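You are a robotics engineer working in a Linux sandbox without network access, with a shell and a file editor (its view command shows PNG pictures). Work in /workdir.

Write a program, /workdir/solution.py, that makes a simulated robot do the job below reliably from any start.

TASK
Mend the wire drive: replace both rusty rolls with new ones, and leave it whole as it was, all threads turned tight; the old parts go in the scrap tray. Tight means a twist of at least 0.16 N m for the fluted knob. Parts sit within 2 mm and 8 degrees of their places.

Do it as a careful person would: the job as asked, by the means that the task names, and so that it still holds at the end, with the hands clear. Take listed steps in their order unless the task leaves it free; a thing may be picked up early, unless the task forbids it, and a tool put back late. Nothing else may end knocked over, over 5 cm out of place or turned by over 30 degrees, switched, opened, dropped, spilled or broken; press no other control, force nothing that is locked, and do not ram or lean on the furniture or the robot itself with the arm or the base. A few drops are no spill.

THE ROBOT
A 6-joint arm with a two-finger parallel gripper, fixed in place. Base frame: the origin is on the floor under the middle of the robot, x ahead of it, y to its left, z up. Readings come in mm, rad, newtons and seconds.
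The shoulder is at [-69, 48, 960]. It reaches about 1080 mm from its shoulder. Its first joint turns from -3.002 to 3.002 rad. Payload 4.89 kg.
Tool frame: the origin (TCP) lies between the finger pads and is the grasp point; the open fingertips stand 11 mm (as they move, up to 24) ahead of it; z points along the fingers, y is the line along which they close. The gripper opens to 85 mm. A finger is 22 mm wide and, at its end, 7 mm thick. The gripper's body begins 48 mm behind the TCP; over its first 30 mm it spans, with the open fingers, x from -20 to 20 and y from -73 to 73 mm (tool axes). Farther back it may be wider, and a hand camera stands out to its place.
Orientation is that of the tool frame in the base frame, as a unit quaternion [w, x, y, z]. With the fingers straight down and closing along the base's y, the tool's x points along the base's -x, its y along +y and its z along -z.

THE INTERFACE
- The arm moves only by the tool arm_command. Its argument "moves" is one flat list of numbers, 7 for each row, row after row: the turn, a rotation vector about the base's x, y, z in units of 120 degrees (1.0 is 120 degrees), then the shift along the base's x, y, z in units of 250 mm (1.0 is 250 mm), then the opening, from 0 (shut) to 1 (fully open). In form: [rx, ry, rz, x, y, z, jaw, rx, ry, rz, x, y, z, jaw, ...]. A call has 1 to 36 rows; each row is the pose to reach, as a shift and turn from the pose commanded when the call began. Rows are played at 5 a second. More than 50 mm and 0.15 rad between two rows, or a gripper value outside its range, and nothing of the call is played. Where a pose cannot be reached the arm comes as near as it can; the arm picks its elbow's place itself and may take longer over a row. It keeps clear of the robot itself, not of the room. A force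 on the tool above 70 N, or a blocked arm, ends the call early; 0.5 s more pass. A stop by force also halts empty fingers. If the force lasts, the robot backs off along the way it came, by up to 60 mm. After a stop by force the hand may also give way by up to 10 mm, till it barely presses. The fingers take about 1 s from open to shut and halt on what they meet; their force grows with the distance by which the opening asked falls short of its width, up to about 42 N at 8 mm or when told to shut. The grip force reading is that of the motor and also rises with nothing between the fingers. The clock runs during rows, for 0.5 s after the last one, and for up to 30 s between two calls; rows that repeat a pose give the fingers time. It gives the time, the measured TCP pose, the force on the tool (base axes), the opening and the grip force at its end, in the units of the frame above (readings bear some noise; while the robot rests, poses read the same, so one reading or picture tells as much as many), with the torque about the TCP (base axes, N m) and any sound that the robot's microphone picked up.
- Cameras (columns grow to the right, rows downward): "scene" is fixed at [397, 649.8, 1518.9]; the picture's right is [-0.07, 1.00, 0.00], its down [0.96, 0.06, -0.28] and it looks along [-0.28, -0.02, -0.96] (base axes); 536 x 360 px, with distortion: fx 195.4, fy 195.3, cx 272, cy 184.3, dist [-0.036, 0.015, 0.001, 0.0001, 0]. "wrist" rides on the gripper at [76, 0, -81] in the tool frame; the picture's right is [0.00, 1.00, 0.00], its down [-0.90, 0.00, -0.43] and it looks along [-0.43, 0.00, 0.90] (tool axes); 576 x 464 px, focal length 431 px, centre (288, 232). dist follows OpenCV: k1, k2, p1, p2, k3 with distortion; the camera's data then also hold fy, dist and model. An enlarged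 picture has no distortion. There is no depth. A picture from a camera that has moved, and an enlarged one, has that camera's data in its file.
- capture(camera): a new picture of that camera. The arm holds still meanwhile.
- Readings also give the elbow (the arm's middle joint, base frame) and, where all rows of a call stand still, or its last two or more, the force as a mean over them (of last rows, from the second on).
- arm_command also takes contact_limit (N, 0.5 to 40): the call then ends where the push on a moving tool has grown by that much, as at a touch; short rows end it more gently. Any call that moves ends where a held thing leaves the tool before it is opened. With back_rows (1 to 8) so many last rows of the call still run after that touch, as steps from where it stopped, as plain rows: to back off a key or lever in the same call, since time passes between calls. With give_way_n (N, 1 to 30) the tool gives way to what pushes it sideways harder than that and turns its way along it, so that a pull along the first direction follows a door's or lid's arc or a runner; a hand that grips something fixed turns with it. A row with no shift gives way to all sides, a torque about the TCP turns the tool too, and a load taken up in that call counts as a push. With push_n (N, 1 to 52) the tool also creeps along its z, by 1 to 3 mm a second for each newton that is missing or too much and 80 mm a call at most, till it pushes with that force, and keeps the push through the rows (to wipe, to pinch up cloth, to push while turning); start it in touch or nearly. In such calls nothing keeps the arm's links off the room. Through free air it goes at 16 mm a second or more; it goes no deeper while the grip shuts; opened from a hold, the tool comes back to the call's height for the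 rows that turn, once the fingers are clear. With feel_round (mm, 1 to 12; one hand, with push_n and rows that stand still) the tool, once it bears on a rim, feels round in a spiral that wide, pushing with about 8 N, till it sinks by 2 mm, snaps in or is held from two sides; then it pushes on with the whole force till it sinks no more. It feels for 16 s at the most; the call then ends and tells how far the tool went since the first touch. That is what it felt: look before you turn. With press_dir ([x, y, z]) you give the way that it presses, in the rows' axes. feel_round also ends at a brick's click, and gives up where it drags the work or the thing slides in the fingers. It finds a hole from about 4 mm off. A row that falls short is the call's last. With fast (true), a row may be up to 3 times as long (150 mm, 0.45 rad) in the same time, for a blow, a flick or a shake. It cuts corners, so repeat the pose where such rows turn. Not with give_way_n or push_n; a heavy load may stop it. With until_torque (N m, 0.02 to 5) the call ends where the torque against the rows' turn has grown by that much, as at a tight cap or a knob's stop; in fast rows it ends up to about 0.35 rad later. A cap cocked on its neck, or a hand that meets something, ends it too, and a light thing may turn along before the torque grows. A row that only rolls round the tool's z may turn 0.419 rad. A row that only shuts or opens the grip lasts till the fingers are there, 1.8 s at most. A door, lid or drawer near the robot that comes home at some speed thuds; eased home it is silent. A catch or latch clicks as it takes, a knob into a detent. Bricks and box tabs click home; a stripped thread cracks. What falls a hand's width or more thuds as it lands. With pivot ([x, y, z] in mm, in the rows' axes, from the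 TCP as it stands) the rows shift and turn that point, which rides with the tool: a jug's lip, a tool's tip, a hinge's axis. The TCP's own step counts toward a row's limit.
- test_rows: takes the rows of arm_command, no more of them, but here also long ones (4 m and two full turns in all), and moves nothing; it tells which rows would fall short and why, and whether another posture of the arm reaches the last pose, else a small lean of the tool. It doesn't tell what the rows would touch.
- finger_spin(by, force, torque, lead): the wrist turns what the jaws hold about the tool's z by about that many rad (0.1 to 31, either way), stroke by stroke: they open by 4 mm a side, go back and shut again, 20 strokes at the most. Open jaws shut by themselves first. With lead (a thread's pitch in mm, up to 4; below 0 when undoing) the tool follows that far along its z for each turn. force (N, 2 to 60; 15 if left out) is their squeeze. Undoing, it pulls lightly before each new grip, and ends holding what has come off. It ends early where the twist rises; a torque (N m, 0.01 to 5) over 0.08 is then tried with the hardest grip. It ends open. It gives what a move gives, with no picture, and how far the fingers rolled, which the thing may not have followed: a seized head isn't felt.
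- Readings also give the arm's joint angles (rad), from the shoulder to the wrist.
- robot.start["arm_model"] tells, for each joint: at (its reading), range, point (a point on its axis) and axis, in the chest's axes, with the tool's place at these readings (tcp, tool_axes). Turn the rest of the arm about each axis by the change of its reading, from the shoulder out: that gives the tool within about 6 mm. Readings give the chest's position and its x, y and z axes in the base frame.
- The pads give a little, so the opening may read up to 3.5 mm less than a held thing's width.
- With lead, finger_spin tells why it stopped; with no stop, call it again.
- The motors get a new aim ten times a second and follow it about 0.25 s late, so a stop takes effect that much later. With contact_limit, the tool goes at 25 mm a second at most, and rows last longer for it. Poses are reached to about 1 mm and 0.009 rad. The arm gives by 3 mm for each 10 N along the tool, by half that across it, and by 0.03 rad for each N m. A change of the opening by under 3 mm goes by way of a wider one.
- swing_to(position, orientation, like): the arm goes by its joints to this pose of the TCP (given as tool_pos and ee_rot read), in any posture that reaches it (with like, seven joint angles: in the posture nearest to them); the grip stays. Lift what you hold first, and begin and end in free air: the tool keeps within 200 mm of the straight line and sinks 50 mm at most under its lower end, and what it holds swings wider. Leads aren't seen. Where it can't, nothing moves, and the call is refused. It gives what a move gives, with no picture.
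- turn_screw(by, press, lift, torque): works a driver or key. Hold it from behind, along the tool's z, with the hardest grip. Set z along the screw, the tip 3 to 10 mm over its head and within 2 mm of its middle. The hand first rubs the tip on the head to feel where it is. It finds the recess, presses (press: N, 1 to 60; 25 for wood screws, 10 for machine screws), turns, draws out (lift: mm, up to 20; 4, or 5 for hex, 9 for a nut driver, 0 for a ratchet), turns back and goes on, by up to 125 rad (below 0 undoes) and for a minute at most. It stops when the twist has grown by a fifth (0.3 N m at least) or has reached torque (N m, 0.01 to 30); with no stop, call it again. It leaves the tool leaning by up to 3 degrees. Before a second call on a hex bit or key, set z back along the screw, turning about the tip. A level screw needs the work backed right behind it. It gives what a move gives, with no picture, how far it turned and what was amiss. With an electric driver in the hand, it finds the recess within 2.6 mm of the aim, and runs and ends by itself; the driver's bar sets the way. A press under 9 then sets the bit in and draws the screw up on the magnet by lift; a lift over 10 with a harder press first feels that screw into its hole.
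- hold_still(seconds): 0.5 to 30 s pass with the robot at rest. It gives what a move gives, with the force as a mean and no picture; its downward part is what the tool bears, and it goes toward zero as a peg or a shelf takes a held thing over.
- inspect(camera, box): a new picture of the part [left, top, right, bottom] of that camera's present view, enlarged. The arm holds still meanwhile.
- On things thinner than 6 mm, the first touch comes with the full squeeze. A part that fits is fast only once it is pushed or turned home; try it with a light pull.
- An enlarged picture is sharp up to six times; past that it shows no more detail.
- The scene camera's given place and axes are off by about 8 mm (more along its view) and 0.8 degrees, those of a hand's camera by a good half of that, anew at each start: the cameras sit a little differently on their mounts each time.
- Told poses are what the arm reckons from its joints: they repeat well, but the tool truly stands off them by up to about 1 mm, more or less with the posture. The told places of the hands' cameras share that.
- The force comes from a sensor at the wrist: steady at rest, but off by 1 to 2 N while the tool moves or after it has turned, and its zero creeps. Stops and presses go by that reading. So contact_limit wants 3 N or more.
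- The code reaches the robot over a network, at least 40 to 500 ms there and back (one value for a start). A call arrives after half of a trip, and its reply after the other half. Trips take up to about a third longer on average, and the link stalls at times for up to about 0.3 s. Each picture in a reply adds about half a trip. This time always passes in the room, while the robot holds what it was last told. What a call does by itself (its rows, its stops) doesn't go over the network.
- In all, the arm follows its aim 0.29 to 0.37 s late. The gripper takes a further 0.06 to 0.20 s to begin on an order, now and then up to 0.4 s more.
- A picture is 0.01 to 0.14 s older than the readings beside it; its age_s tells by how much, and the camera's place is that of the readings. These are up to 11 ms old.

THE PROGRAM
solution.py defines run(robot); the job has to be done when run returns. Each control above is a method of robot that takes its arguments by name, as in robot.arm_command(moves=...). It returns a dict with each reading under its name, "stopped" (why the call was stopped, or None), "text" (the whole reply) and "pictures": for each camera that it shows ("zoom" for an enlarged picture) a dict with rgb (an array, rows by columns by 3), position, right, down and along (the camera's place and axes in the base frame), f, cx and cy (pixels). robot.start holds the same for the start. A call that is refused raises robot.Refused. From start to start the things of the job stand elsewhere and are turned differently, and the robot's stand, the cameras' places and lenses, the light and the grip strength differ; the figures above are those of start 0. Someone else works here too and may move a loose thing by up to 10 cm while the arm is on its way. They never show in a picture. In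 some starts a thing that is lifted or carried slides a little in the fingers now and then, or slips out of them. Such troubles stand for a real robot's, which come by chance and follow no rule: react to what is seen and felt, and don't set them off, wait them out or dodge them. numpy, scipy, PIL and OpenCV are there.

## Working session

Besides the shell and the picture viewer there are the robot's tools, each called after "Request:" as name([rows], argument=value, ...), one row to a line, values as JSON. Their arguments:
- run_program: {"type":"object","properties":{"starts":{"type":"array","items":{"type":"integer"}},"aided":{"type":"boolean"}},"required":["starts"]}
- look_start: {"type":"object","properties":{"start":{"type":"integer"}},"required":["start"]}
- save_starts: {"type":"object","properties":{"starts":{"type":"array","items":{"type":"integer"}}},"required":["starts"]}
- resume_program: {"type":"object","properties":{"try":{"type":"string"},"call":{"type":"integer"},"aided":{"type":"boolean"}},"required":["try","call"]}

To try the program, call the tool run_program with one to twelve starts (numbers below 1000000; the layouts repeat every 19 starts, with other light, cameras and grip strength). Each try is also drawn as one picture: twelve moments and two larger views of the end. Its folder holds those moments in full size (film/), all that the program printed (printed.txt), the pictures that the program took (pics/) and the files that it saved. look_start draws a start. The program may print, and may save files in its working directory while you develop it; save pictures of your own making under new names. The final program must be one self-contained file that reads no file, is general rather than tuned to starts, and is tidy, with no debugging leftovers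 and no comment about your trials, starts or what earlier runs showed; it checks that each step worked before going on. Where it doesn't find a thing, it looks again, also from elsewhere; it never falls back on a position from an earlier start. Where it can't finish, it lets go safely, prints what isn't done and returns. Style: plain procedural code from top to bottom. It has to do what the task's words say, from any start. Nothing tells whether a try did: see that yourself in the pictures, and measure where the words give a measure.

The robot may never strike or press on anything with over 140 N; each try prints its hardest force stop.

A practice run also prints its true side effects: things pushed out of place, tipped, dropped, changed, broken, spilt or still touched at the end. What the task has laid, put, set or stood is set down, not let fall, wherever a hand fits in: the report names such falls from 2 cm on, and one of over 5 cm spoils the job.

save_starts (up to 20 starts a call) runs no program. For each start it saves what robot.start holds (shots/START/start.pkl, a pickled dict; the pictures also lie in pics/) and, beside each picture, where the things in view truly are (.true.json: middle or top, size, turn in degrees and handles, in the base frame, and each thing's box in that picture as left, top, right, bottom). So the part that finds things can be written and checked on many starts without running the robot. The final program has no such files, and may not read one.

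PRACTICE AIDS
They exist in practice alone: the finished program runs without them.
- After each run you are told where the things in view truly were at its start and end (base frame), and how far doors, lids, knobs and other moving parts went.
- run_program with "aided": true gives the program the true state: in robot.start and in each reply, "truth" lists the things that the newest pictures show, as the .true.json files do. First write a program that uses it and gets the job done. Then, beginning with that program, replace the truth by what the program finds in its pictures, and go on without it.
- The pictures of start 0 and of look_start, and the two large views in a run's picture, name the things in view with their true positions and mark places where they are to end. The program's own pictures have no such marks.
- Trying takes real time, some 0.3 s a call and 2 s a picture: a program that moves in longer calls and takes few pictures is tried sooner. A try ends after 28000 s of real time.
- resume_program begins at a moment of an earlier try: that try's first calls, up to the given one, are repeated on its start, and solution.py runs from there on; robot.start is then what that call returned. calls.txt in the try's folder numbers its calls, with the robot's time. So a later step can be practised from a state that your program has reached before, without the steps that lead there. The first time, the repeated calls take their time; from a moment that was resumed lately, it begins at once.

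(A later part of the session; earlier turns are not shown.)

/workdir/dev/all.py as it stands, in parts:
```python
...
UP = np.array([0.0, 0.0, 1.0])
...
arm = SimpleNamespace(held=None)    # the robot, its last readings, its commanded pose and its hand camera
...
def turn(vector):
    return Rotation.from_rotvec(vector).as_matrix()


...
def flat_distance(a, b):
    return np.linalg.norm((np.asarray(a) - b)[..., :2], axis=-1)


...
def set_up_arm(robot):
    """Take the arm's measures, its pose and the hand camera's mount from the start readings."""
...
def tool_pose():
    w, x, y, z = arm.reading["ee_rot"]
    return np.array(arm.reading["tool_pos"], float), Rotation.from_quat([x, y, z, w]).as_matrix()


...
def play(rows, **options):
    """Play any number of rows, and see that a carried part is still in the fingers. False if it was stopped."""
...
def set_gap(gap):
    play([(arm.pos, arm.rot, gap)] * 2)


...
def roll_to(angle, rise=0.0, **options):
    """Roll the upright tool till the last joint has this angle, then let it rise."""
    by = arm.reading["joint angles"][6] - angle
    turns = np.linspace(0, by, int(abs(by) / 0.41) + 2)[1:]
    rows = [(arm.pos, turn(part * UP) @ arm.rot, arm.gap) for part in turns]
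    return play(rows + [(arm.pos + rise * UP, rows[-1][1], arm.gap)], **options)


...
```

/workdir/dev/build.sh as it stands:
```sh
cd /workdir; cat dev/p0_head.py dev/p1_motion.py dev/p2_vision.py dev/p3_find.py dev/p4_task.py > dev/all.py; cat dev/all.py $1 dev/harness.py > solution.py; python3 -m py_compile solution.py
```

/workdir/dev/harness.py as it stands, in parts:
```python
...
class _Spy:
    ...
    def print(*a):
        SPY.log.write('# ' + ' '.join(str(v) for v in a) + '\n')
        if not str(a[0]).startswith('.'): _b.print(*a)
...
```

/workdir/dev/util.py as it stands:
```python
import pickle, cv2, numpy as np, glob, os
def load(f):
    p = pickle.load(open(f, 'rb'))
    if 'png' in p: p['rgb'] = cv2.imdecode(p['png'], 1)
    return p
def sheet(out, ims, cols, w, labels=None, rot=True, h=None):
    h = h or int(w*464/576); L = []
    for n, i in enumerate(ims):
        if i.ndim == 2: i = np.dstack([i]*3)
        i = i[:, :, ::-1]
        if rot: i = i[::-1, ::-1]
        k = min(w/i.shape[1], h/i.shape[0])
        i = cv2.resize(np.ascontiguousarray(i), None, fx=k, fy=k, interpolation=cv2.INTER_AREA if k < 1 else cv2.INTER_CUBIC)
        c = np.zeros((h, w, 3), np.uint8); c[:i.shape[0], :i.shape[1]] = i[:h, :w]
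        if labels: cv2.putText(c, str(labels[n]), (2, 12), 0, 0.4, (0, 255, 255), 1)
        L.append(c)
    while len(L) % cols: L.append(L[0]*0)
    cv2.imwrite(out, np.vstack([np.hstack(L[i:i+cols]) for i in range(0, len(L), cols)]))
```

```bash
cd /workdir; grep '^#' runs/010_start4/log.txt | cut -c1-170; ls runs/010_start4 | grep -v pkl
```

```text
# .felt guard 0.29
# .drive [534.59 370.5  841.55] 0.28998544805722304 1.0 [ 8.940e-01 -1.670e+00 -3.167e+00 -5.000e-03 -3.000e-03 -2.000e-03]
# .survey [539.80761719 140.13487244 739.55122701] [array([456.3, 400.9, 748.5]), array([418.8, 482.3, 747.4])]
# .step take the guard off 31.0
# .hand guard [534.54 370.62 841.38] moved [-0.12  0.05  0.17] [-0.  -0.2  0. ] 0.87
# .hand guard [354.38 190.7  906.36] moved [-0.26  0.04  0.12] [-0.  -0.2 -0. ] 0.87
# .step take a knob off 50.2
# .axis [-0.37 -0.01] [0.21 0.1  2.39] 7
# .hand knob [379.27 367.57 860.49] moved [-1.44 -0.45  1.98] [ 0.   2.4 -0. ] 1.0
# .step take a knob off 148.0
# .axis [-0.41 -0.01] [0.19 0.1  1.96] 7
# .hand knob [427.47 304.53 861.24] moved [-1.65 -0.76  1.14] [ 0.   1.5 -0. ] 1.0
# .step take a collar off 245.3
# .hand collar [534.93 338.37 814.09] moved [ 0.12 -0.57 -0.54] [ 0.  -1.7  0. ] 0.88
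# .hand collar [342.78 439.12 857.8 ] moved [-0.65  0.18  0.29] [-0.   0.1 -0. ] 0.91
# .step take a collar off 263.3
# .hand collar [534.42 402.45 814.1 ] moved [ 0.04 -0.37 -0.55] [ 0.  -1.8  0. ] 0.89
# .hand collar [314.49 318.57 857.9 ] moved [-0.46  0.04  0.59] [-0.   0.7 -0. ] 0.92
# .step scrap a rusty roll 281.9
# .hand rusty roll [534.71 338.7  804.33] moved [-0.21 -0.34 -0.78] [ 0.  -0.1  0. ] 0.94
# .tray [541.4 140.8 739.6] 0.2
# .tray [541.1 140.8 739.6] 0.1
# .scrapped [(array([519.3, 126.7, 749.5]), np.True_)]
# .step scrap a rusty roll 306.4
# .hand rusty roll [534.7  402.67 804.2 ] moved [-0.19 -0.65 -0.65] [ 0.  -0.1 -0. ] 0.94
# .tray [541.1 140.9 739.6] 0.1
# .tray [541.2 140.9 739.6] 0.2
# .scrapped [(array([563.3, 156.2, 749.2]), np.True_), (array([519.4, 126.9, 749.5]), np.True_)]
# .step fit a new roll 332.1
# .close new roll [456.5 400.3 746.2] 0.6 1.0
# .plan new roll (np.float64(4.0), array([0., 0.]), np.float64(0.0), 54.0)
# .confirm new roll [0.63 0.04 0.  ] 1.0
# .hand new roll [535.26 337.6  850.8 ] moved [ 0.98 -0.68 -0.75] [ 0.  -0.2  0. ] 1.0
# .short new roll 0.75
# .felt new roll 0.33
# .step fit a new roll 364.8
# .close new roll [418.5 481.2 745.7] 0.2 1.0
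# .plan new roll (np.float64(5.6), array([70.,  0.]), np.float64(0.0), 54.0)
# .confirm new roll [-0.11  0.54  0.  ] 1.0
# .hand new roll [534.44 401.98 850.36] moved [ 0.23 -0.45 -0.91] [ 0.  -0.2  0. ] 1.0
# .short new roll 0.81
# .felt new roll 0.23
# .step put a collar back 396.6
# .plan collar (10.0, array([90.,  0.]), np.float64(0.0), 41.0)
# .confirm collar [-0.15 -0.68  0.  ] 0.94
# .hand collar [535.6  338.78 847.82] moved [-0.5  -0.66 -0.26] [ 0.  -1.5  0. ] 0.94
# .short collar 0.15
# .felt collar 0.21
# .step put a collar back 421.6
# .plan collar (10.0, array([90.,  0.]), np.float64(0.0), 41.0)
# .confirm collar [-0.18 -0.13  0.  ] 0.94
# .hand collar [535.25 402.61 847.54] moved [-0.16 -0.82 -0.39] [ 0.  -2.5  0. ] 0.94
# .short collar 0.5
# .felt collar 0.21
# .step screw a knob tight 446.5
# .plan knob (10.0, array([190.,   0.]), np.float64(0.0), 40.6)
# .confirm knob [ 0.26 -1.6   0.  ] 0.98
# .hand knob [534.94 340.46 850.39] moved [-1.72 -0.48  1.26] [ 0.   2.3 -0. ] 0.98
# .short knob -0.37
# .stroke 0 False 0.03 -0.03
# .stroke 1 False 0.05 0.04
# .stroke 2 False 0.03 -0.01
# .stroke 3 False 0.04 -0.02
# .stroke 4 False 0.05 0.02
# .stroke 5 False 0.05 0.0
# .stroke 6 False 0.06 0.03
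# .stroke 7 True 0.05 -0.02
# .tight 0.203
# .felt knob 0.23
# .step screw a knob tight 583.4
# .plan knob (10.0, array([140.,   0.]), np.float64(0.0), 40.6)
# .confirm knob [-0.36 -1.58  0.  ] 0.98
# .hand knob [534.51 404.05 849.94] moved [-1.08 -0.24  1.61] [-0.  1.  0.] 1.0
# .short knob -0.8
# .stroke 0 False -0.03 -0.03
# .stroke 1 False 0.06 -0.02
# .stroke 2 False 0.04 0.0
# .stroke 3 False 0.04 0.03
# .stroke 4 False 0.06 -0.03
# .stroke 5 False 0.05 -0.03
# .stroke 6 True 0.04 -0.01
# .tight 0.147
# .stroke 7 True 0.04 -0.09
# .tight 0.213
# .felt knob 0.13
# .step put the guard back 738.5
# .plan guard (10.0, array([90.,  0.]), np.float64(0.0), 28.0)
# .confirm guard [ 0.17 -0.39  0.  ] 0.99
# .hand guard [535.32 370.64 899.3 ] moved [-0.45 -0.37  0.35] [-0.  -0.3 -0.2] 0.88
# .short guard -0.16
# .felt guard 0.2
# .guard [-0.02  0.05  0.  ] [-0.001  0.002  0.004] 1.0
# Done: both rolls are new, the knobs are tight and the guard is back on.
calls.txt
film
film.png
log.txt
pics
printed.txt
solution.py
```

View /workdir/runs/010_start4/film.png

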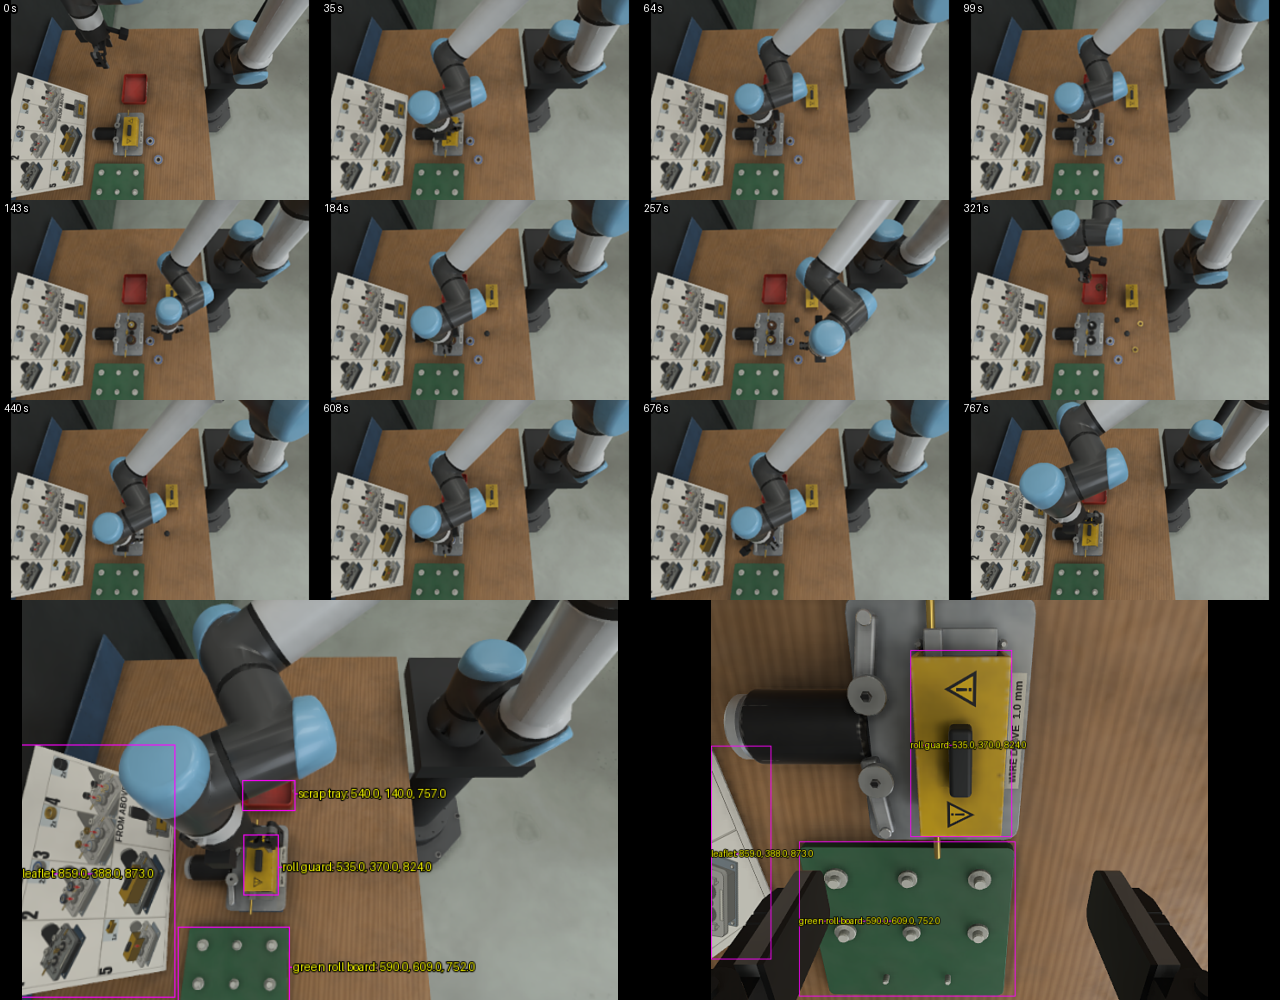

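```bash
cd /workdir; awk '/step screw a knob/{n++} n==2' runs/010_start4/log.txt | sed 's/persist>bring>screw_on>//' | sed -n '20,110p' | cut -c1-170
```

```text
329 run_down><genexpr>>send t608 [533.9, 402.7, 850.3] h-169 l0 F[-0.2, -0.6, 3.5] Tz-0.04 g26.9 
330 run_down>roll_to><genexpr>>send t613 [534.0, 402.5, 849.0] h-136 l0 F[3.3, 3.0, -6.1] Tz0.01 g26.9 
331 run_down>set_gap><genexpr>>send t614 [534.0, 402.5, 849.0] h-136 l0 F[3.5, 2.8, -5.9] Tz0.04 g35.3 
# .stroke 0 False -0.03 -0.03
332 run_down>move><genexpr>>send t615 [534.0, 402.5, 849.0] h-136 l0 F[3.2, 2.9, -6.0] Tz0.05 g35.3 
333 run_down>roll_to><genexpr>>send t619 [534.0, 402.6, 849.1] h-169 l0 F[-0.2, -0.4, -0.2] Tz-0.01 g35.3 
334 run_down>set_gap><genexpr>>send t620 [534.0, 402.6, 849.2] h-169 l0 F[0.1, -0.7, 0.0] Tz-0.02 g26.3 
335 run_down><genexpr>>send t621 [534.0, 402.6, 849.2] h-169 l0 F[-0.8, -0.8, 2.8] Tz-0.02 g26.3 
336 run_down>roll_to><genexpr>>send t625 [533.7, 402.3, 847.6] h-135 l0 F[3.5, 3.6, -5.8] Tz0.04 g26.0 
337 run_down>set_gap><genexpr>>send t626 [533.7, 402.3, 847.6] h-135 l0 F[3.5, 3.5, -6.1] Tz0.06 g36.1 
# .stroke 1 False 0.06 -0.02
338 run_down>move><genexpr>>send t627 [533.9, 402.4, 848.9] h-135 l0 F[3.4, 3.3, -5.9] Tz0.05 g36.1 
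339 run_down>roll_to><genexpr>>send t631 [533.9, 402.5, 848.1] h-169 l0 F[-0.3, 0.2, 0.4] Tz0.01 g36.1 
340 run_down>set_gap><genexpr>>send t633 [533.9, 402.5, 848.2] h-169 l0 F[-0.2, 0.5, -0.4] Tz0.03 g26.3 
341 run_down><genexpr>>send t634 [533.9, 402.5, 848.2] h-169 l0 F[-0.5, 0.4, 2.6] Tz0.02 g26.3 
342 run_down>roll_to><genexpr>>send t638 [533.9, 402.6, 847.3] h-136 l0 F[3.6, 3.0, -5.7] Tz0.05 g26.3 
343 run_down>set_gap><genexpr>>send t639 [533.9, 402.6, 847.3] h-136 l0 F[3.6, 3.1, -5.5] Tz0.05 g36.1 
# .stroke 2 False 0.04 0.0
344 run_down>move><genexpr>>send t640 [533.9, 402.6, 847.3] h-136 l0 F[3.8, 3.7, -5.6] Tz0.05 g36.1 
345 run_down>roll_to><genexpr>>send t644 [533.8, 402.6, 847.2] h-169 l0 F[-0.3, 0.1, -0.3] Tz0.01 g36.1 
346 run_down>set_gap><genexpr>>send t646 [533.8, 402.6, 847.3] h-169 l0 F[-0.4, -0.1, 0.4] Tz0.0 g26.3 
347 run_down><genexpr>>send t647 [533.8, 402.6, 847.3] h-169 l0 F[-0.7, -0.2, 2.6] Tz0.01 g26.3 
348 run_down>roll_to><genexpr>>send t650 [534.0, 402.5, 845.9] h-136 l0 F[4.0, 3.0, -6.0] Tz0.07 g26.3 
349 run_down>set_gap><genexpr>>send t652 [534.0, 402.5, 845.9] h-136 l0 F[3.9, 3.2, -6.2] Tz0.04 g36.1 
# .stroke 3 False 0.04 0.03
350 run_down>move><genexpr>>send t653 [534.0, 402.5, 845.9] h-136 l0 F[4.1, 2.6, -6.4] Tz0.06 g36.1 
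351 run_down>roll_to><genexpr>>send t656 [533.9, 402.5, 845.8] h-169 l0 F[0.5, 0.2, 0.1] Tz0.0 g36.1 
352 run_down>set_gap><genexpr>>send t658 [533.9, 402.5, 845.8] h-169 l0 F[0.0, -0.6, -0.5] Tz0.0 g26.9 
353 run_down><genexpr>>send t659 [533.9, 402.5, 845.8] h-169 l0 F[-0.3, -0.6, 2.3] Tz0.0 g26.9 
354 run_down>roll_to><genexpr>>send t663 [533.7, 402.4, 844.7] h-136 l0 F[3.5, 3.5, -5.6] Tz0.02 g26.9 
355 run_down>set_gap><genexpr>>send t664 [533.7, 402.4, 844.7] h-136 l0 F[3.7, 3.3, -5.8] Tz0.05 g35.3 
# .stroke 4 False 0.06 -0.03
356 run_down>move><genexpr>>send t666 [533.7, 402.4, 844.7] h-136 l0 F[3.6, 3.6, -5.5] Tz0.05 g35.3 
357 run_down>roll_to><genexpr>>send t669 [533.5, 402.5, 844.7] h-168 l0 F[0.3, -0.2, 0.5] Tz0.0 g35.3 
358 run_down>set_gap><genexpr>>send t671 [533.5, 402.5, 844.6] h-168 l0 F[0.2, -0.1, 0.4] Tz0.0 g26.9 
359 run_down><genexpr>>send t672 [533.5, 402.5, 844.6] h-168 l0 F[-0.1, 0.0, 2.5] Tz0.02 g26.9 
360 run_down>roll_to><genexpr>>send t676 [533.9, 402.3, 843.5] h-136 l0 F[3.2, 3.7, -6.2] Tz0.01 g26.9 
361 run_down>set_gap><genexpr>>send t677 [533.9, 402.3, 843.5] h-135 l0 F[3.1, 3.2, -6.1] Tz0.04 g35.6 
# .stroke 5 False 0.05 -0.03
362 run_down>move><genexpr>>send t678 [533.7, 402.5, 844.5] h-135 l0 F[3.4, 3.4, -6.2] Tz0.04 g35.6 
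363 run_down>roll_to><genexpr>>send t682 [533.7, 402.5, 844.4] h-169 l0 F[0.0, 0.3, 0.1] Tz0.0 g35.6 
364 run_down>set_gap><genexpr>>send t683 [533.6, 402.6, 844.5] h-169 l0 F[-0.1, 0.2, 0.0] Tz-0.02 g26.9 
365 run_down><genexpr>>send t684 [533.6, 402.6, 844.5] h-169 l0 F[0.0, 0.2, 0.0] Tz0.0 g26.9 
366 run_down>roll_to><genexpr>>send t688 [534.0, 402.5, 843.6] h-62 l0 F[2.5, 1.9, -4.0] Tz0.02 g26.0 stopped in row 12: the held thing left the tool;
367 run_down>set_gap><genexpr>>send t689 [534.0, 402.5, 843.6] h-62 l0 F[2.9, 2.5, -5.0] Tz0.03 g36.1 
# .stroke 6 True 0.04 -0.01
368 run_down>tighten>move><genexpr>>send t690 [534.1, 402.4, 844.7] h-62 l0 F[2.9, 2.3, -5.5] Tz0.01 g36.1 
369 run_down>tighten>roll_to><genexpr>>send t692 [534.0, 402.4, 844.7] h-30 l0 F[2.6, 1.7, -4.0] Tz0.01 g36.1 
370 run_down>tighten>twist t693 [534.0, 402.4, 844.7] h-30 l0 F[2.4, 2.5, -3.9] Tz0.01 g36.1 
371 run_down>tighten>twist t694 [534.0, 402.4, 844.7] h-30 l0 F[2.4, 2.2, -4.2] Tz0.01 g36.1 
372 run_down>tighten>set_gap><genexpr>>send t695 [534.0, 402.5, 844.7] h-29 l0 F[3.0, 2.2, -4.0] Tz0.0 g26.0 
373 run_down>tighten><genexpr>>send t696 [534.0, 402.5, 844.7] h-35 l0 F[3.2, 2.6, -4.3] Tz0.21 g26.0 
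374 run_down>tighten><genexpr>>send t698 [534.0, 402.5, 844.7] h-37 l0 F[3.6, 2.5, -4.3] Tz0.21 g26.0 
375 run_down>tighten><genexpr>>send t699 [534.0, 402.5, 844.7] h-39 l0 F[2.0, 1.5, -4.0] Tz0.18 g26.0 
376 run_down>tighten><genexpr>>send t700 [534.0, 402.5, 844.7] h-42 l0 F[2.8, 2.2, -4.8] Tz0.3 g26.0 
377 run_down>tighten>twist t701 [534.0, 402.5, 844.7] h-43 l0 F[1.9, 2.0, -4.2] Tz0.12 g26.0 
378 run_down>tighten>twist t702 [534.0, 402.5, 844.7] h-43 l0 F[2.0, 1.7, -3.8] Tz0.08 g26.0 
379 run_down>tighten>set_gap><genexpr>>send t703 [534.0, 402.5, 844.7] h-43 l0 F[2.3, 2.1, -4.5] Tz0.02 g35.3 
380 run_down>tighten>twist t704 [534.0, 402.5, 844.7] h-43 l0 F[2.6, 1.9, -4.8] Tz0.02 g35.3 
381 run_down>tighten>twist t706 [534.0, 402.5, 844.7] h-43 l0 F[2.4, 2.0, -4.6] Tz0.02 g35.3 
# .tight 0.147
382 run_down>move><genexpr>>send t707 [534.0, 402.5, 844.7] h-43 l0 F[2.8, 1.8, -4.4] Tz0.02 g35.3 
383 run_down>roll_to><genexpr>>send t710 [534.1, 402.5, 844.5] h-169 l0 F[-0.1, -0.1, 0.1] Tz-0.01 g35.3 
384 run_down>set_gap><genexpr>>send t711 [534.1, 402.5, 844.6] h-169 l0 F[-0.2, -0.1, 0.0] Tz0.01 g26.9 
385 run_down><genexpr>>send t712 [534.1, 402.5, 844.6] h-169 l0 F[-0.8, -0.7, 2.5] Tz0.01 g26.9 
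386 run_down>roll_to><genexpr>>send t713 [534.3, 402.2, 843.6] h152 l0 F[0.2, 0.3, 0.3] Tz-0.1 g26.9 stopped in row 3: the held thing left the tool; 
387 run_down>set_gap><genexpr>>send t715 [534.3, 402.3, 843.6] h153 l0 F[0.2, 0.1, -0.2] Tz-0.01 g35.6 
# .stroke 7 True 0.04 -0.09
388 run_down>tighten>move><genexpr>>send t716 [534.1, 402.2, 844.4] h153 l0 F[0.7, 0.3, -0.2] Tz0.0 g35.6 
389 run_down>tighten>roll_to><genexpr>>send t717 [534.1, 402.2, 844.4] h153 l0 F[0.5, 0.0, -0.3] Tz-0.01 g35.6 
390 run_down>tighten>twist t718 [534.0, 402.2, 844.4] h153 l0 F[0.7, 0.2, 0.1] Tz0.0 g35.6 
391 run_down>tighten>twist t719 [534.1, 402.2, 844.4] h153 l0 F[0.6, 0.1, -0.1] Tz-0.02 g35.6 
392 run_down>tighten>set_gap><genexpr>>send t721 [534.1, 402.2, 844.4] h153 l0 F[0.1, 0.0, 0.8] Tz-0.01 g26.9 
393 run_down>tighten><genexpr>>send t722 [534.0, 402.2, 844.4] h147 l0 F[-0.1, 0.2, -0.4] Tz0.19 g26.9 
394 run_down>tighten><genexpr>>send t723 [534.0, 402.2, 844.4] h145 l0 F[-0.2, -0.4, 0.6] Tz0.13 g26.9 
395 run_down>tighten><genexpr>>send t724 [534.0, 402.2, 844.4] h141 l0 F[-0.3, -0.2, 0.6] Tz0.07 g26.3 
396 run_down>tighten><genexpr>>send t725 [533.9, 402.2, 844.4] h135 l0 F[0.3, 0.0, 0.2] Tz0.24 g26.0 
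397 run_down>tighten><genexpr>>send t726 [533.9, 402.2, 844.4] h133 l0 F[-0.5, -0.2, -0.4] Tz0.26 g26.0 
398 run_down>tighten>twist t728 [533.9, 402.2, 844.4] h133 l0 F[1.5, 0.9, -0.4] Tz0.21 g26.3 
399 run_down>tighten>twist t729 [533.9, 402.2, 844.4] h133 l0 F[0.3, 0.1, 0.6] Tz0.14 g26.3 
400 run_down>tighten>set_gap><genexpr>>send t730 [533.9, 402.2, 844.4] h132 l0 F[0.7, -0.3, -0.3] Tz-0.01 g35.3 
401 run_down>tighten>twist t731 [533.9, 402.2, 844.4] h132 l0 F[0.5, 0.1, -0.3] Tz-0.01 g35.3 
402 run_down>tighten>twist t732 [533.9, 402.2, 844.4] h132 l0 F[0.7, 0.2, 0.0] Tz-0.01 g35.3 
# .tight 0.213
403 feel_top>move><genexpr>>send t734 [534.0, 402.5, 872.9] h132 l0 F[0.5, -0.1, -0.8] Tz-0.01 g35.3 
404 feel_top>move><genexpr>>send t735 [534.0, 402.5, 872.9] h132 l0 F[0.4, 0.3, -0.9] Tz-0.01 g6.7 
405 feel_top>creep><genexpr>>send t737 [533.9, 402.5, 857.8] h132 l0 F[-0.1, 0.0, 0.9] Tz0.03 g6.7 stopped in row 8: the force on the tool changed 
406 feel_top>move><genexpr>>send t738 [534.1, 402.4, 872.8] h132 l0 F[-0.4, 0.0, 0.1] Tz0.0 g6.7 
# .felt knob 0.13
# .step put the guard back 738.5
# .plan guard (10.0, array([90.,  0.]), np.float64(0.0), 28.0)
```

```bash
cd /workdir; for s in 6 9; do echo == $s; grep '^#' runs/010_start$s/log.txt | grep -E 'stroke [5-9]|tight|felt|short|Trying|axis|confirm|close|drive|guard' | cut -c1-130; done
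```

```text
== 6
# .felt guard 0.75
# .drive [ 585.24 -280.13  842.45] 0.7517901364195723 0.9940476190476191 [-3.054e+00  5.270e-01 -2.430e+00 -7.000e-03 -2.000e-03  
# .step take the guard off 29.5
# .hand guard [ 585.22 -280.19  842.2 ] moved [-0.06 -0.01  0.25] [-0.  -0.1  0. ] 0.87
# .hand guard [ 405.1  -448.53  907.3 ] moved [0.16 0.08 0.1 ] [-0.  -0.2  0.1] 0.87
# .axis [-0.13  0.28] [0.13 0.12 2.05] 7
# .axis [-0.23  0.72] [0.17 0.25 2.24] 7
# .close new roll [ 493.3 -322.4  746.7] 0.6 1.0
# .confirm new roll [0.19 0.12 0.  ] 1.0
# .short new roll 17.79
# .short new roll 0.52
# .felt new roll -0.27
# .close new roll [ 614.6 -107.2  761.5] 8.3 1.0
# .confirm new roll [0.8  0.36 0.  ] 0.11
# Trying again: the new roll is no longer where it was.
# .close new roll [640.9 -60.2 758.9] 0.6 1.0
# .confirm new roll [ 0.15 -0.28  0.  ] 1.0
# .short new roll 0.7
# .felt new roll -0.27
# .confirm collar [-0.44  0.11  0.  ] 0.97
# .short collar -0.37
# .felt collar -0.09
# .confirm collar [-0.35  0.21  0.  ] 0.95
# .short collar 0.06
# .felt collar -0.29
# .step screw a knob tight 469.6
# .confirm knob [0.26 1.76 0.  ] 0.92
# .short knob -0.94
# .stroke 5 False -0.52 -0.02
# .stroke 6 False -0.53 0.1
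# .tight 0.16
# .stroke 7 False -0.67 0.14
# .tight 0.183
# .stroke 8 False -0.65 0.14
# .tight 0.203
# .felt knob -0.27
# .step screw a knob tight 653.4
# .confirm knob [-0.33  2.09  0.  ] 0.95
# .short knob -1.09
# .stroke 5 False -0.52 -0.05
# .stroke 6 False -0.53 -0.02
# .stroke 7 True -0.52 -0.03
# .tight 0.16
# .stroke 8 False -0.17 0.02
# .tight 0.217
# .felt knob -0.37
# .step put the guard back 812.4
# .plan guard (10.0, array([-90.,   0.]), np.float64(0.0), 28.0)
# .confirm guard [-0.02  0.4   0.  ] 0.99
# .hand guard [ 585.32 -281.11  900.31] moved [-0.3   0.08  0.34] [-0.   0.1 -0. ] 0.86
# .short guard -0.14
# .felt guard -0.1
# .guard [0.02 0.07 0.  ] [ 0.005 -0.001  0.001] 1.0
# Done: both rolls are new, the knobs are tight and the guard is back on.
== 9
# .felt guard 1.01
# .drive [ 710.44 -186.5   842.35] 1.0069569000943375 0.9672619047619048 [ 9.340e-01  2.726e+00 -5.456e+00 -1.000e-03  4.000e-03 -
# .step take the guard off 30.3
# .hand guard [ 710.02 -186.45  842.37] moved [ 0.25  0.33 -0.02] [-0.  -0.5  0. ] 0.88
# .hand guard [ 454.45 -186.21  906.85] moved [-0.36  0.09  0.13] [ 0.   0.1 -0. ] 0.88
# .axis [ 0.15 -0.27] [0.13 0.16 2.24] 7
# .axis [ 0.19 -0.22] [0.24 0.2  2.43] 7
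# .close new roll [698.5 -77.  746.7] 0.3 1.0
# .confirm new roll [0.33 0.17 0.  ] 1.0
# .short new roll -3.0
# .felt new roll -0.27
# .close new roll [742.7  10.  746.5] 0.2 1.0
# .confirm new roll [0.23 0.63 0.  ] 1.0
# .short new roll 0.85
# .felt new roll -0.07
# .confirm collar [-0.32 -0.19  0.  ] 0.94
# .short collar 4.38
# .short collar 4.58
# .short collar 5.08
# .short collar 6.01
# .short collar 5.84
# .short collar 0.17
# .felt collar -0.19
# .confirm collar [ 0.57 -0.24  0.  ] 0.86
# .short collar 0.9
# .felt collar -0.39
# .step screw a knob tight 481.1
# .confirm knob [0. 0. 0.] 0.0
# Trying again: the knob is no longer where it was.
# .close knob [681.  -17.7 746.5] 7.9 0.9609375
# .confirm knob [-0.8   0.16  0.  ] 0.97
# .short knob -0.81
# .stroke 5 False 0.12 0.03
# .stroke 6 False 0.09 -0.02
# .stroke 7 True 0.09 -0.06
# .tight 0.173
# .stroke 8 False 0.13 0.05
# .tight 0.18
# .stroke 9 False 0.1 0.03
# .tight 0.157
# .tight 0.163
# .tight 0.253
# .felt knob -0.47
# .step screw a knob tight 758.2
# .confirm knob [-0.92 -1.11  0.  ] 1.0
# .short knob -0.35
# .stroke 5 False 0.08 0.0
# .stroke 6 False 0.09 0.03
# .stroke 7 False 0.09 0.01
# .tight 0.217
# .felt knob -0.47
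# .step put the guard back 904.2
# .plan guard (10.0, array([90.,  0.]), np.float64(0.0), 28.0)
# .confirm guard [-0.39 -0.5   0.  ] 1.0
# .hand guard [ 710.14 -185.64  900.3 ] moved [-0.4   0.91  0.15] [-0.  -0.2  0. ] 0.88
# .short guard 0.15
# .felt guard -0.1
# .guard [-0.31  0.12  0.  ] [ 0.004 -0.003  0.003] 1.0
# Done: both rolls are new, the knobs are tight and the guard is back on.
```

```bash
cd /workdir; cat dev/e5.py | head -40; python3 - <<'E'
import sys; sys.path.insert(0,'dev')
from util import *
fs=sorted(glob.glob('runs/010_start4/v*.pkl'))
print(len(fs))
p=load(fs[-1]); 
for t in p['truth']: print(t)
E
sed -n '355,368p' runs/010_start4/calls.txt | cut -c1-200; grep -n "left the tool" runs/010_start*/log.txt | cut -c1-160
```

```text
def view_pose(target, heading, distance, pitch):
    for p in np.arange(pitch, 0.8, 0.05):
        rot = hand(heading, p)
        pos = target - rot @ (arm.camera_at + distance * arm.camera_along)
        if reachable(pos, rot): return pos, rot
def zoom(pic, target, half):
    d = target - pic['position']; z = d @ pic['along']
    u, v, h = 288 + 431.3*(d@pic['right'])/z, 232 + 431.3*(d@pic['down'])/z, 431.3*half/z
def run(robot):
    set_up_arm(robot)
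    print('.', vars(arm).keys(), arm.length, arm.sideways, arm.wrist_link, arm.tool_link, posture(arm.pos, arm.rot), robot.start['joint angles'])
    T = robot.start['truth']
    g = [t for t in T if t['name'] == 'roll guard'][0]
    G = at_height(g['centre'], 842); psi = np.radians(g['yaw'] + 90); D = turn(psi*UP)
    work = psi + np.pi/2 * (1 if wrap(outward_heading(G) - psi) > 0 else -1)
    def cap(): robot.capture(camera='wrist')
    move(view_pose(G, outward_heading(G), 320, 0)); cap()
    for c in ((-40,330), (-40,110), (-110,-130)):
        t = G + D @ [c[0], c[1], -102]
        move(view_pose(t, outward_heading(t), 400, -0.25)); cap()
    for t in T:
        if t['name'] == 'new roll':
            c = np.array(t['centre'])
            for dh in (-0.6, 0.6):
                v = view_pose(c, outward_heading(c) + dh, 260, 0)
                if v is None: print('no view'); continue
                move((at_height(arm.pos, max(arm.pos[2], 910)), arm.rot), v); robot.inspect(camera='wrist', box=[144,116,432,348])
    move(view_pose(G, outward_heading(G), 200, -0.4)); cap()
    move((G + 60*UP, hand(work + np.pi if abs(wrap(work + np.pi - outward_heading(G))) < 2.7 else outward_heading(G) + 2.7*np.sign(wrap(work + np.pi - outward_heading(G)))))); cap()
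    move((G + 60*UP, hand(work))); cap()
47
{'name': 'new roll', 'centre': [535.0, 402.0, 804.0], 'size': [40.0, 40.0, 12.0], 'yaw': 14.0, 'tilt': 0, 'foot_top_z': [798.0, 810.0]}
{'name': 'brass collar', 'centre': [535.0, 402.0, 814.0], 'size': [27.0, 27.0, 8.0], 'yaw': -92.0, 'tilt': 0, 'foot_top_z': [810.0, 818.0]}
{'name': 'new roll', 'centre': [535.0, 338.0, 804.0], 'size': [40.0, 40.0, 12.0], 'yaw': -21.0, 'tilt': 0, 'foot_top_z': [798.0, 810.0]}
{'name': 'fluted knob', 'centre': [535.0, 402.0, 826.0], 'size': [27.0, 27.0, 16.0], 'yaw': -31.0, 'tilt': 0, 'foot_top_z': [818.0, 834.0]}
{'name': 'roll guard', 'centre': [535.0, 370.0, 824.0], 'size': [120.0, 58.0, 68.0], 'yaw': -90.0, 'tilt': 0, 'foot_top_z': [790.0, 858.0]}
{'name': 'roll scrap', 'top': [540.0, 140.0, 744.0], 'size': [154.0, 114.0], 'yaw': -90.0}
{'name': 'scrap tray', 'centre': [540.0, 140.0, 757.0], 'size': [160.0, 120.0, 35.0], 'yaw': -90.0, 'tilt': 0, 'foot_top_z': [740.0, 775.0]}
{'name': 'green roll board', 'centre': [590.0, 609.0, 752.0], 'size': [222.0, 220.0, 25.0], 'yaw': -90.0, 'tilt': 0, 'foot_top_z': [740.0, 765.0]}
{'name': 'leaflet', 'centre': [859.0, 388.0, 873.0], 'size': [420.0, 193.0, 265.0], 'yaw': -84.0, 'tilt': 0, 'foot_top_z': [740.0, 1005.0]}
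355 664.4 s arm_command
356 665.6 s arm_command
357 669.3 s arm_command
358 670.8 s arm_command
359 671.8 s arm_command
360 675.9 s arm_command
361 677.2 s arm_command
362 678.4 s arm_command
363 682.1 s arm_command
364 683.4 s arm_command
365 684.4 s arm_command
366 687.5 s arm_command
367 689.0 s arm_command
368 690.2 s arm_command
runs/010_start4/log.txt:364:298 persist>bring>screw_on>run_down>roll_to><genexpr>>send t563 [534.3, 337.6, 844.2] h113 l0 F[0.2, 0.9, -0.1] Tz-0.02 g26.3 stoppe
runs/010_start4/log.txt:446:366 persist>bring>screw_on>run_down>roll_to><genexpr>>send t688 [534.0, 402.5, 843.6] h-62 l0 F[2.5, 1.9, -4.0] Tz0.02 g26.0 stopped
runs/010_start4/log.txt:468:386 persist>bring>screw_on>run_down>roll_to><genexpr>>send t713 [534.3, 402.2, 843.6] h152 l0 F[0.2, 0.3, 0.3] Tz-0.1 g26.9 stopped 
runs/010_start9/log.txt:414:334 persist>bring>screw_on>run_down>roll_to><genexpr>>send t619 [687.8, -209.5, 844.4] h173 l0 F[0.4, 5.9, -3.7] Tz0.01 g26.8 stoppe
```

```bash
cd /workdir; ls runs/008_start4; tail -45 runs/008_start4/printed.txt | cut -c1-200
```

```text
a.pkl
b.pkl
c.pkl
calls.txt
d.pkl
e.pkl
f.pkl
film
film.png
pics
printed.txt
solution.py
relax t 299.8 [534.7, 337.6, 853.6] yaw 89.9 F [0.0, -0.18, 0.12] T [0.01, -0.01, 0.0] gap 0.0 22.3 []
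   truth [('brass collar', [535.0, 402.0, 814.0], -90.0, 0), ('brass collar', [392.0, 380.0, 744.0], -98.0, 0)]
at knob t 306.7 [403.3, 330.7, 766.7] yaw 90.3 F [-0.1, 0.1, 0.5] T [0.0, -0.02, 0.0] gap 38.1 0.1 []
shut t 308.2 [403.3, 330.7, 766.7] yaw 90.3 F [-0.16, -0.05, 0.39] T [0.04, 0.0, 0.01] gap 26.0 27.4 []
on stud t 315.4 [533.7, 338.6, 852.2] yaw -177.6 F [-0.4, 0.0, 0.3] T [0.02, -0.04, 0.0] gap 26.0 27.8 ['stopped in row 7: the force on the tool changed by as much as was asked; the commanded pose now
   truth [('fluted knob', [535.0, 402.0, 826.0], -90.0, 0), ('fluted knob', [535.0, 338.0, 833.0], -73.0, 0)]
press t 316.6 [533.7, 338.6, 852.2] yaw -177.6 F [-1.0, -0.3, 4.9] T [-0.04, 0.03, 0.0] gap 26.0 28.0 []
turn t 320.6 [533.7, 338.3, 851.3] yaw -138.5 F [3.7, 2.8, -3.2] T [-0.5, -0.21, 0.08] gap 26.0 27.8 []
pull t 321.9 [533.7, 338.3, 851.3] yaw -138.4 F [4.9, 3.4, -15.1] T [-0.54, -0.14, 0.02] gap 26.0 27.2 []
grip t 328.2 [533.8, 338.4, 849.4] yaw -177.3 F [0.6, 0.1, -0.1] T [-0.02, 0.11, 0.02] gap 26.9 27.9 []
turn t 332.6 [533.9, 338.4, 848.2] yaw -138.1 F [3.6, 3.6, -8.9] T [-0.58, -0.22, 0.04] gap 26.9 27.3 []
grip t 338.8 [533.7, 338.5, 849.2] yaw -177.3 F [-4.0, -1.3, 2.4] T [0.03, 0.0, 0.02] gap 26.9 28.0 []
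turn t 343.1 [533.7, 338.4, 848.1] yaw -138.2 F [3.6, 3.9, -6.3] T [-0.62, -0.16, 0.07] gap 26.9 27.9 []
grip t 348.2 [534.2, 338.5, 847.2] yaw -177.5 F [-0.1, 1.4, 0.3] T [-0.03, 0.01, 0.0] gap 26.3 28.0 []
turn t 353.8 [533.9, 338.5, 846.0] yaw -138.4 F [3.4, 3.4, -5.9] T [-0.55, -0.3, 0.03] gap 26.3 28.0 []
grip t 360.1 [533.8, 338.7, 846.9] yaw -177.5 F [-0.5, -0.5, 2.6] T [-0.02, -0.01, 0.01] gap 26.9 28.1 []
turn t 364.0 [533.8, 338.5, 845.7] yaw -138.1 F [4.0, 3.5, -6.0] T [-0.54, -0.13, 0.06] gap 26.9 28.2 []
grip t 369.1 [533.9, 338.4, 844.9] yaw -177.6 F [0.2, 0.3, 0.0] T [-0.02, 0.04, 0.03] gap 26.9 28.1 []
turn t 373.9 [533.8, 338.5, 843.9] yaw -138.1 F [4.0, 3.3, -8.7] T [-0.52, -0.13, 0.03] gap 26.9 28.0 []
grip t 380.1 [534.8, 338.5, 844.9] yaw -177.4 F [-0.2, -0.6, 2.5] T [0.0, 0.05, 0.0] gap 26.3 27.3 []
turn t 383.1 [533.9, 338.7, 844.1] yaw -45.0 F [2.4, 3.0, -4.4] T [-0.52, -0.07, -0.09] gap 26.0 27.5 ['stopped in row 12: the torque grew by the amount asked; the commanded pose is now the measured o
   truth [('fluted knob', [535.0, 402.0, 826.0], -90.0, 0), ('fluted knob', [535.0, 338.0, 826.0], -59.0, 0)]
more t 384.8 [533.9, 338.7, 844.1] yaw -49.8 F [3.24, 2.5, -4.08] T [-0.39, -0.04, 0.2] gap 26.0 28.1 []
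more t 386.3 [533.9, 338.7, 844.1] yaw -55.4 F [3.21, 2.5, -4.54] T [-0.45, -0.06, 0.27] gap 26.0 27.8 []
more t 387.8 [533.9, 338.8, 844.1] yaw -60.9 F [3.17, 2.97, -4.46] T [-0.45, -0.07, 0.38] gap 26.0 27.5 []
more t 389.3 [533.8, 339.0, 844.0] yaw -66.6 F [3.3, 2.94, -4.94] T [-0.48, -0.1, 0.43] gap 26.9 27.9 []
   truth [('fluted knob', [535.0, 402.0, 826.0], -90.0, 0), ('fluted knob', [535.0, 338.0, 826.0], -74.0, 0)]
open t 391.0 [533.8, 339.0, 844.1] yaw -67.2 F [3.03, 2.62, -4.88] T [-0.42, -0.1, 0.04] gap 38.9 0.0 []
at guard t 397.3 [380.8, 229.9, 820.0] yaw 90.6 F [0.9, 0.9, -0.4] T [-0.13, 0.03, 0.01] gap 38.9 0.1 []
shut t 398.9 [380.8, 229.9, 819.9] yaw 90.6 F [0.84, 0.74, -0.83] T [-0.13, -0.01, 0.02] gap 14.0 27.9 []
guard down t 407.0 [533.9, 370.3, 870.2] yaw 90.6 F [-2.8, -1.5, -1.7] T [-0.11, -0.11, 0.01] gap 14.0 27.7 ['heard: snap', 'stopped in row 17: the force on the tool changed by as much as was asked; t
press t 408.3 [533.9, 370.3, 870.2] yaw 90.6 F [-1.06, -0.37, -0.48] T [-0.09, -0.05, 0.01] gap 14.0 28.0 []
press t 409.6 [533.9, 370.3, 870.2] yaw 90.6 F [-1.44, -0.62, 4.22] T [-0.07, -0.02, 0.02] gap 14.0 28.1 []
press t 410.9 [533.9, 370.3, 870.2] yaw 90.6 F [-1.82, -0.84, 6.59] T [-0.08, 0.03, 0.02] gap 14.0 28.0 []
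press t 412.3 [533.9, 370.3, 870.2] yaw 90.6 F [-2.86, -1.42, 11.08] T [-0.12, 0.07, 0.03] gap 14.0 27.9 []
press t 413.6 [533.9, 370.3, 870.1] yaw 90.6 F [-3.32, -1.61, 13.39] T [-0.11, 0.12, 0.02] gap 14.0 27.5 []
   truth [('roll guard', [535.0, 370.0, 824.0], -89.0, 0)]
pull t 415.1 [533.9, 370.3, 870.1] yaw 90.8 F [-2.99, -1.39, 11.33] T [-0.07, 0.06, 0.02] gap 14.0 27.7 []
pull t 416.4 [533.9, 370.3, 870.1] yaw 90.8 F [-2.11, -0.85, 6.75] T [-0.14, -0.03, 0.03] gap 14.0 27.9 []
pull t 417.7 [533.9, 370.3, 870.1] yaw 90.8 F [-1.03, -0.25, 2.54] T [-0.05, -0.03, 0.04] gap 14.0 27.9 []
pull t 419.1 [533.9, 370.3, 870.1] yaw 90.8 F [-0.2, 0.22, -2.53] T [-0.08, -0.08, 0.06] gap 14.0 27.5 []
pull t 420.4 [534.4, 370.4, 874.2] yaw 90.6 F [-0.2, 0.21, -4.31] T [-0.05, -0.08, -0.01] gap 14.0 27.8 ['heard: pop']
pull t 421.7 [534.5, 370.3, 875.3] yaw 90.6 F [-0.29, 0.01, -0.92] T [0.0, -0.06, -0.01] gap 14.0 27.7 []
pull t 423.0 [534.2, 370.4, 877.3] yaw 90.6 F [-0.15, -0.19, -1.2] T [0.04, -0.02, -0.01] gap 14.0 28.0 []
pull t 424.4 [534.3, 370.4, 879.2] yaw 90.6 F [-0.06, 0.15, -1.37] T [-0.02, -0.02, -0.01] gap 14.0 27.7 []
```

```bash
cd /workdir; cat > dev/x_common.py <<'E'

def resume_setup(robot, start):
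    import pickle
    s = pickle.load(open('/workdir/shots/%d/start.pkl' % start, 'rb'))
    now = robot.start
    robot.start = s
    set_up_arm(robot)
    robot.start = now
    arm.reading = robot.hold_still(seconds=0.5)
    arm.pos, arm.rot = tool_pose(); arm.gap = arm.reading['finger_gap']
def truth_of(name, near):
    r = arm.robot.capture(camera='wrist')
    T = [t for t in r['truth'] if t['name'] == name]
    return min(T, key=lambda t: flat_distance(t['centre'], near)) if T else None
E
cat dev/x_common.py > dev/e6.py; cat >> dev/e6.py <<'E'
def run(robot):
    resume_setup(robot, 4)
    def show(tag):
        a = arm.reading['torque'][2]
        hs = [robot.hold_still(seconds=0.5)['torque'][2] for _ in range(3)]
        t = truth_of('fluted knob', arm.pos)
        print(tag, 'j6 %.1f' % np.degrees(arm.reading['joint angles'][6]), 'Tz', a, hs, 'gap', arm.reading['finger_gap'], 'yaw', t and t['yaw'], [l for l in arm.reading['text'].split('\n') if 'heard' in l or 'stop' in l])
    arm.pos = np.array([534.0, 402.4, 844.2])
    roll_to(-2.9); set_gap(0); show('grip')
    roll_to(0.0); show('r')
    rows = [(arm.pos, turn(-a*UP) @ arm.rot, 0) for a in np.arange(1, 25)*0.1]
    play(rows, until_torque=0.1); show('stop')
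    set_gap(36); show('open')
    roll_to(-1.0); show('open'); set_gap(0); show('grip')
    for i in range(10):
        play([(arm.pos, turn(-0.05*UP) @ arm.rot, 0)]); show('step')
    set_gap(36); show('open'); set_gap(0); show('grip')
    for i in range(10):
        play([(arm.pos, turn(0.03*UP) @ arm.rot, 0)]); show('back')
    for i in range(24):
        play([(arm.pos, turn(-0.08*UP) @ arm.rot, 0)]); show('step')
    set_gap(36); show('open')
E
bash dev/build.sh dev/e6.py
```

```text
(no output)
```

Request:
resume_program(try="runs/010_start4", call=362, aided=true)

```text
start 4: the program ran to its end; ended at 927 s after 267 calls; force stops 0; side effects: none; picture: runs/011_start4/film.png
truly, at the start (base frame, mm): new roll middle [419.0, 481.0, 746.0], turned -6.0 degrees; new roll middle [457.0, 400.0, 746.0], turned -112.0 degrees; brass collar middle [535.0, 338.0, 814.0], turned -90.0 degrees; roll guard middle [535.0, 370.0, 824.0], turned -90.0 degrees; rusty roll middle [535.0, 338.0, 804.0], turned -90.0 degrees; roll scrap top [540.0, 140.0, 744.0], turned -90.0 degrees; scrap tray middle [540.0, 140.0, 757.0], turned -90.0 degrees; leaflet middle [859.0, 388.0, 873.0], turned -84.0 degrees
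truly, at the end (base frame, mm): new roll middle [535.0, 402.0, 804.0], turned 13.0 degrees; brass collar middle [535.0, 402.0, 814.0], turned -94.0 degrees; new roll middle [535.0, 338.0, 804.0], turned -21.0 degrees; brass collar middle [535.0, 338.0, 814.0], turned -99.0 degrees; fluted knob middle [535.0, 402.0, 826.0], turned -41.0 degrees; fluted knob middle [535.0, 338.0, 826.0], turned -86.0 degrees; roll guard middle [355.0, 190.0, 774.0], turned -90.0 degrees; green roll board middle [590.0, 609.0, 752.0], turned -90.0 degrees; scrap tray middle [540.0, 140.0, 757.0], turned -90.0 degrees; leaflet middle [859.0, 388.0, 873.0], turned -84.0 degrees
0 []
step j6 -32.2 Tz 0.22 [0.03, 0.02, 0.01] gap 26.9 yaw -26.0 []
step j6 -29.1 Tz 0.2 [0.11, 0.02, -0.03] gap 26.9 yaw -26.0 []
open j6 -28.7 Tz -0.01 [0.01, -0.01, 0.0] gap 35.6 yaw -26.0 []
grip j6 -28.7 Tz 0.03 [-0.06, -0.05, -0.02] gap 26.9 yaw -26.0 []
back j6 -30.0 Tz -0.2 [-0.1, -0.04, -0.02] gap 26.9 yaw -24.0 []
back j6 -31.9 Tz -0.19 [-0.1, -0.02, -0.01] gap 26.9 yaw -23.0 []
back j6 -33.7 Tz -0.18 [-0.07, -0.06, -0.02] gap 26.9 yaw -21.0 []
back j6 -35.3 Tz -0.09 [-0.02, -0.02, -0.03] gap 26.9 yaw -19.0 []
back j6 -37.3 Tz -0.18 [-0.06, -0.05, -0.04] gap 26.9 yaw -17.0 []
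back j6 -38.8 Tz -0.11 [-0.06, -0.04, -0.04] gap 26.9 yaw -16.0 []
back j6 -40.4 Tz -0.13 [-0.07, -0.05, -0.04] gap 26.9 yaw -14.0 []
back j6 -42.2 Tz -0.14 [-0.06, -0.06, -0.04] gap 26.9 yaw -12.0 []
back j6 -44.2 Tz -0.12 [-0.05, -0.04, -0.05] gap 26.9 yaw -10.0 []
back j6 -45.8 Tz -0.11 [-0.05, -0.04, -0.05] gap 26.9 yaw -9.0 []
step j6 -41.7 Tz 0.15 [0.03, 0.01, 0.02] gap 26.9 yaw -13.0 []
step j6 -37.3 Tz 0.17 [0.03, 0.04, 0.01] gap 26.9 yaw -17.0 []
step j6 -32.7 Tz 0.18 [0.09, 0.02, 0.01] gap 26.3 yaw -17.0 []
step j6 -28.0 Tz 0.2 [0.12, 0.07, 0.05] gap 26.3 yaw -22.0 []
step j6 -23.4 Tz 0.25 [0.13, 0.0, 0.04] gap 26.0 yaw -25.0 []
step j6 -19.0 Tz 0.32 [0.15, 0.09, 0.02] gap 26.0 yaw -29.0 []
step j6 -14.6 Tz 0.4 [0.21, 0.16, 0.01] gap 26.0 yaw -32.0 []
step j6 -10.2 Tz 0.47 [0.22, 0.03, 0.11] gap 26.3 yaw -35.0 []
step j6 -5.8 Tz 0.4 [0.21, 0.14, 0.19] gap 26.3 yaw -37.0 []
step j6 -0.8 Tz 0.25 [0.23, 0.12, 0.01] gap 26.9 yaw -37.0 []
step j6 4.1 Tz 0.17 [0.0, 0.08, -0.01] gap 26.9 yaw -38.0 []
step j6 8.6 Tz 0.25 [0.0, 0.13, -0.07] gap 26.9 yaw -38.0 []
step j6 13.2 Tz 0.18 [0.1, -0.06, 0.06] gap 26.9 yaw -38.0 []
step j6 17.8 Tz 0.21 [0.03, -0.07, 0.01] gap 26.3 yaw -38.0 []
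step j6 21.9 Tz 0.36 [0.25, 0.16, 0.16] gap 26.0 yaw -38.0 []
step j6 27.0 Tz 0.26 [0.19, 0.18, 0.13] gap 26.3 yaw -39.0 []
step j6 31.2 Tz 0.37 [0.21, 0.16, 0.14] gap 26.9 yaw -39.0 []
step j6 36.0 Tz 0.32 [0.17, 0.09, 0.06] gap 26.9 yaw -39.0 []
step j6 40.5 Tz 0.25 [0.11, 0.13, -0.01] gap 26.9 yaw -40.0 []
step j6 45.4 Tz 0.19 [0.07, 0.02, -0.04] gap 26.9 yaw -40.0 []
step j6 49.7 Tz 0.21 [0.12, 0.04, 0.0] gap 26.3 yaw -40.0 []
step j6 54.1 Tz 0.39 [0.25, 0.14, 0.08] gap 26.0 yaw -40.0 []
step j6 58.7 Tz 0.41 [0.23, 0.19, 0.14] gap 26.3 yaw -40.0 []
step j6 63.4 Tz 0.37 [0.19, 0.12, 0.11] gap 26.9 yaw -41.0 []
open j6 63.9 Tz 0.01 [0.01, 0.0, 0.01] gap 36.1 yaw -41.0 []
real 404 s, cpu 3 s
```

```bash
cd /workdir; head -18 runs/011_start4/printed.txt | cut -c1-200
```

```text
grip j6 -166.1 Tz 0.01 [0.0, 0.0, 0.01] gap 26.9 yaw -170.0 []
r j6 -0.2 Tz 0.0 [-0.01, 0.0, -0.01] gap 26.9 yaw 24.0 []
stop j6 29.0 Tz -0.07 [0.0, -0.02, 0.0] gap 26.9 yaw -5.0 ['stopped in row 7: the torque grew by the amount asked; the commanded pose is now the measured one']
open j6 28.8 Tz 0.01 [0.01, 0.02, 0.01] gap 36.1 yaw -5.0 []
open j6 -57.5 Tz -0.02 [-0.01, 0.0, -0.01] gap 36.1 yaw -5.0 []
grip j6 -57.4 Tz 0.0 [0.01, -0.01, 0.0] gap 26.9 yaw -5.0 []
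step j6 -54.9 Tz 0.07 [0.03, 0.02, 0.02] gap 26.9 yaw -7.0 []
step j6 -51.7 Tz 0.1 [0.05, 0.03, 0.04] gap 26.9 yaw -10.0 []
step j6 -49.3 Tz 0.13 [0.06, 0.04, 0.02] gap 26.9 yaw -13.0 []
step j6 -46.3 Tz 0.15 [0.06, 0.04, 0.04] gap 26.9 yaw -16.0 []
step j6 -43.5 Tz 0.19 [0.08, 0.05, 0.04] gap 26.9 yaw -19.0 []
step j6 -40.5 Tz 0.2 [0.09, 0.04, 0.01] gap 26.9 yaw -22.0 []
step j6 -37.9 Tz 0.19 [0.13, 0.04, -0.01] gap 26.9 yaw -24.0 []
step j6 -35.2 Tz 0.23 [0.15, 0.05, 0.07] gap 26.9 yaw -26.0 []
step j6 -32.2 Tz 0.22 [0.03, 0.02, 0.01] gap 26.9 yaw -26.0 []
step j6 -29.1 Tz 0.2 [0.11, 0.02, -0.03] gap 26.9 yaw -26.0 []
open j6 -28.7 Tz -0.01 [0.01, -0.01, 0.0] gap 35.6 yaw -26.0 []
grip j6 -28.7 Tz 0.03 [-0.06, -0.05, -0.02] gap 26.9 yaw -26.0 []
```

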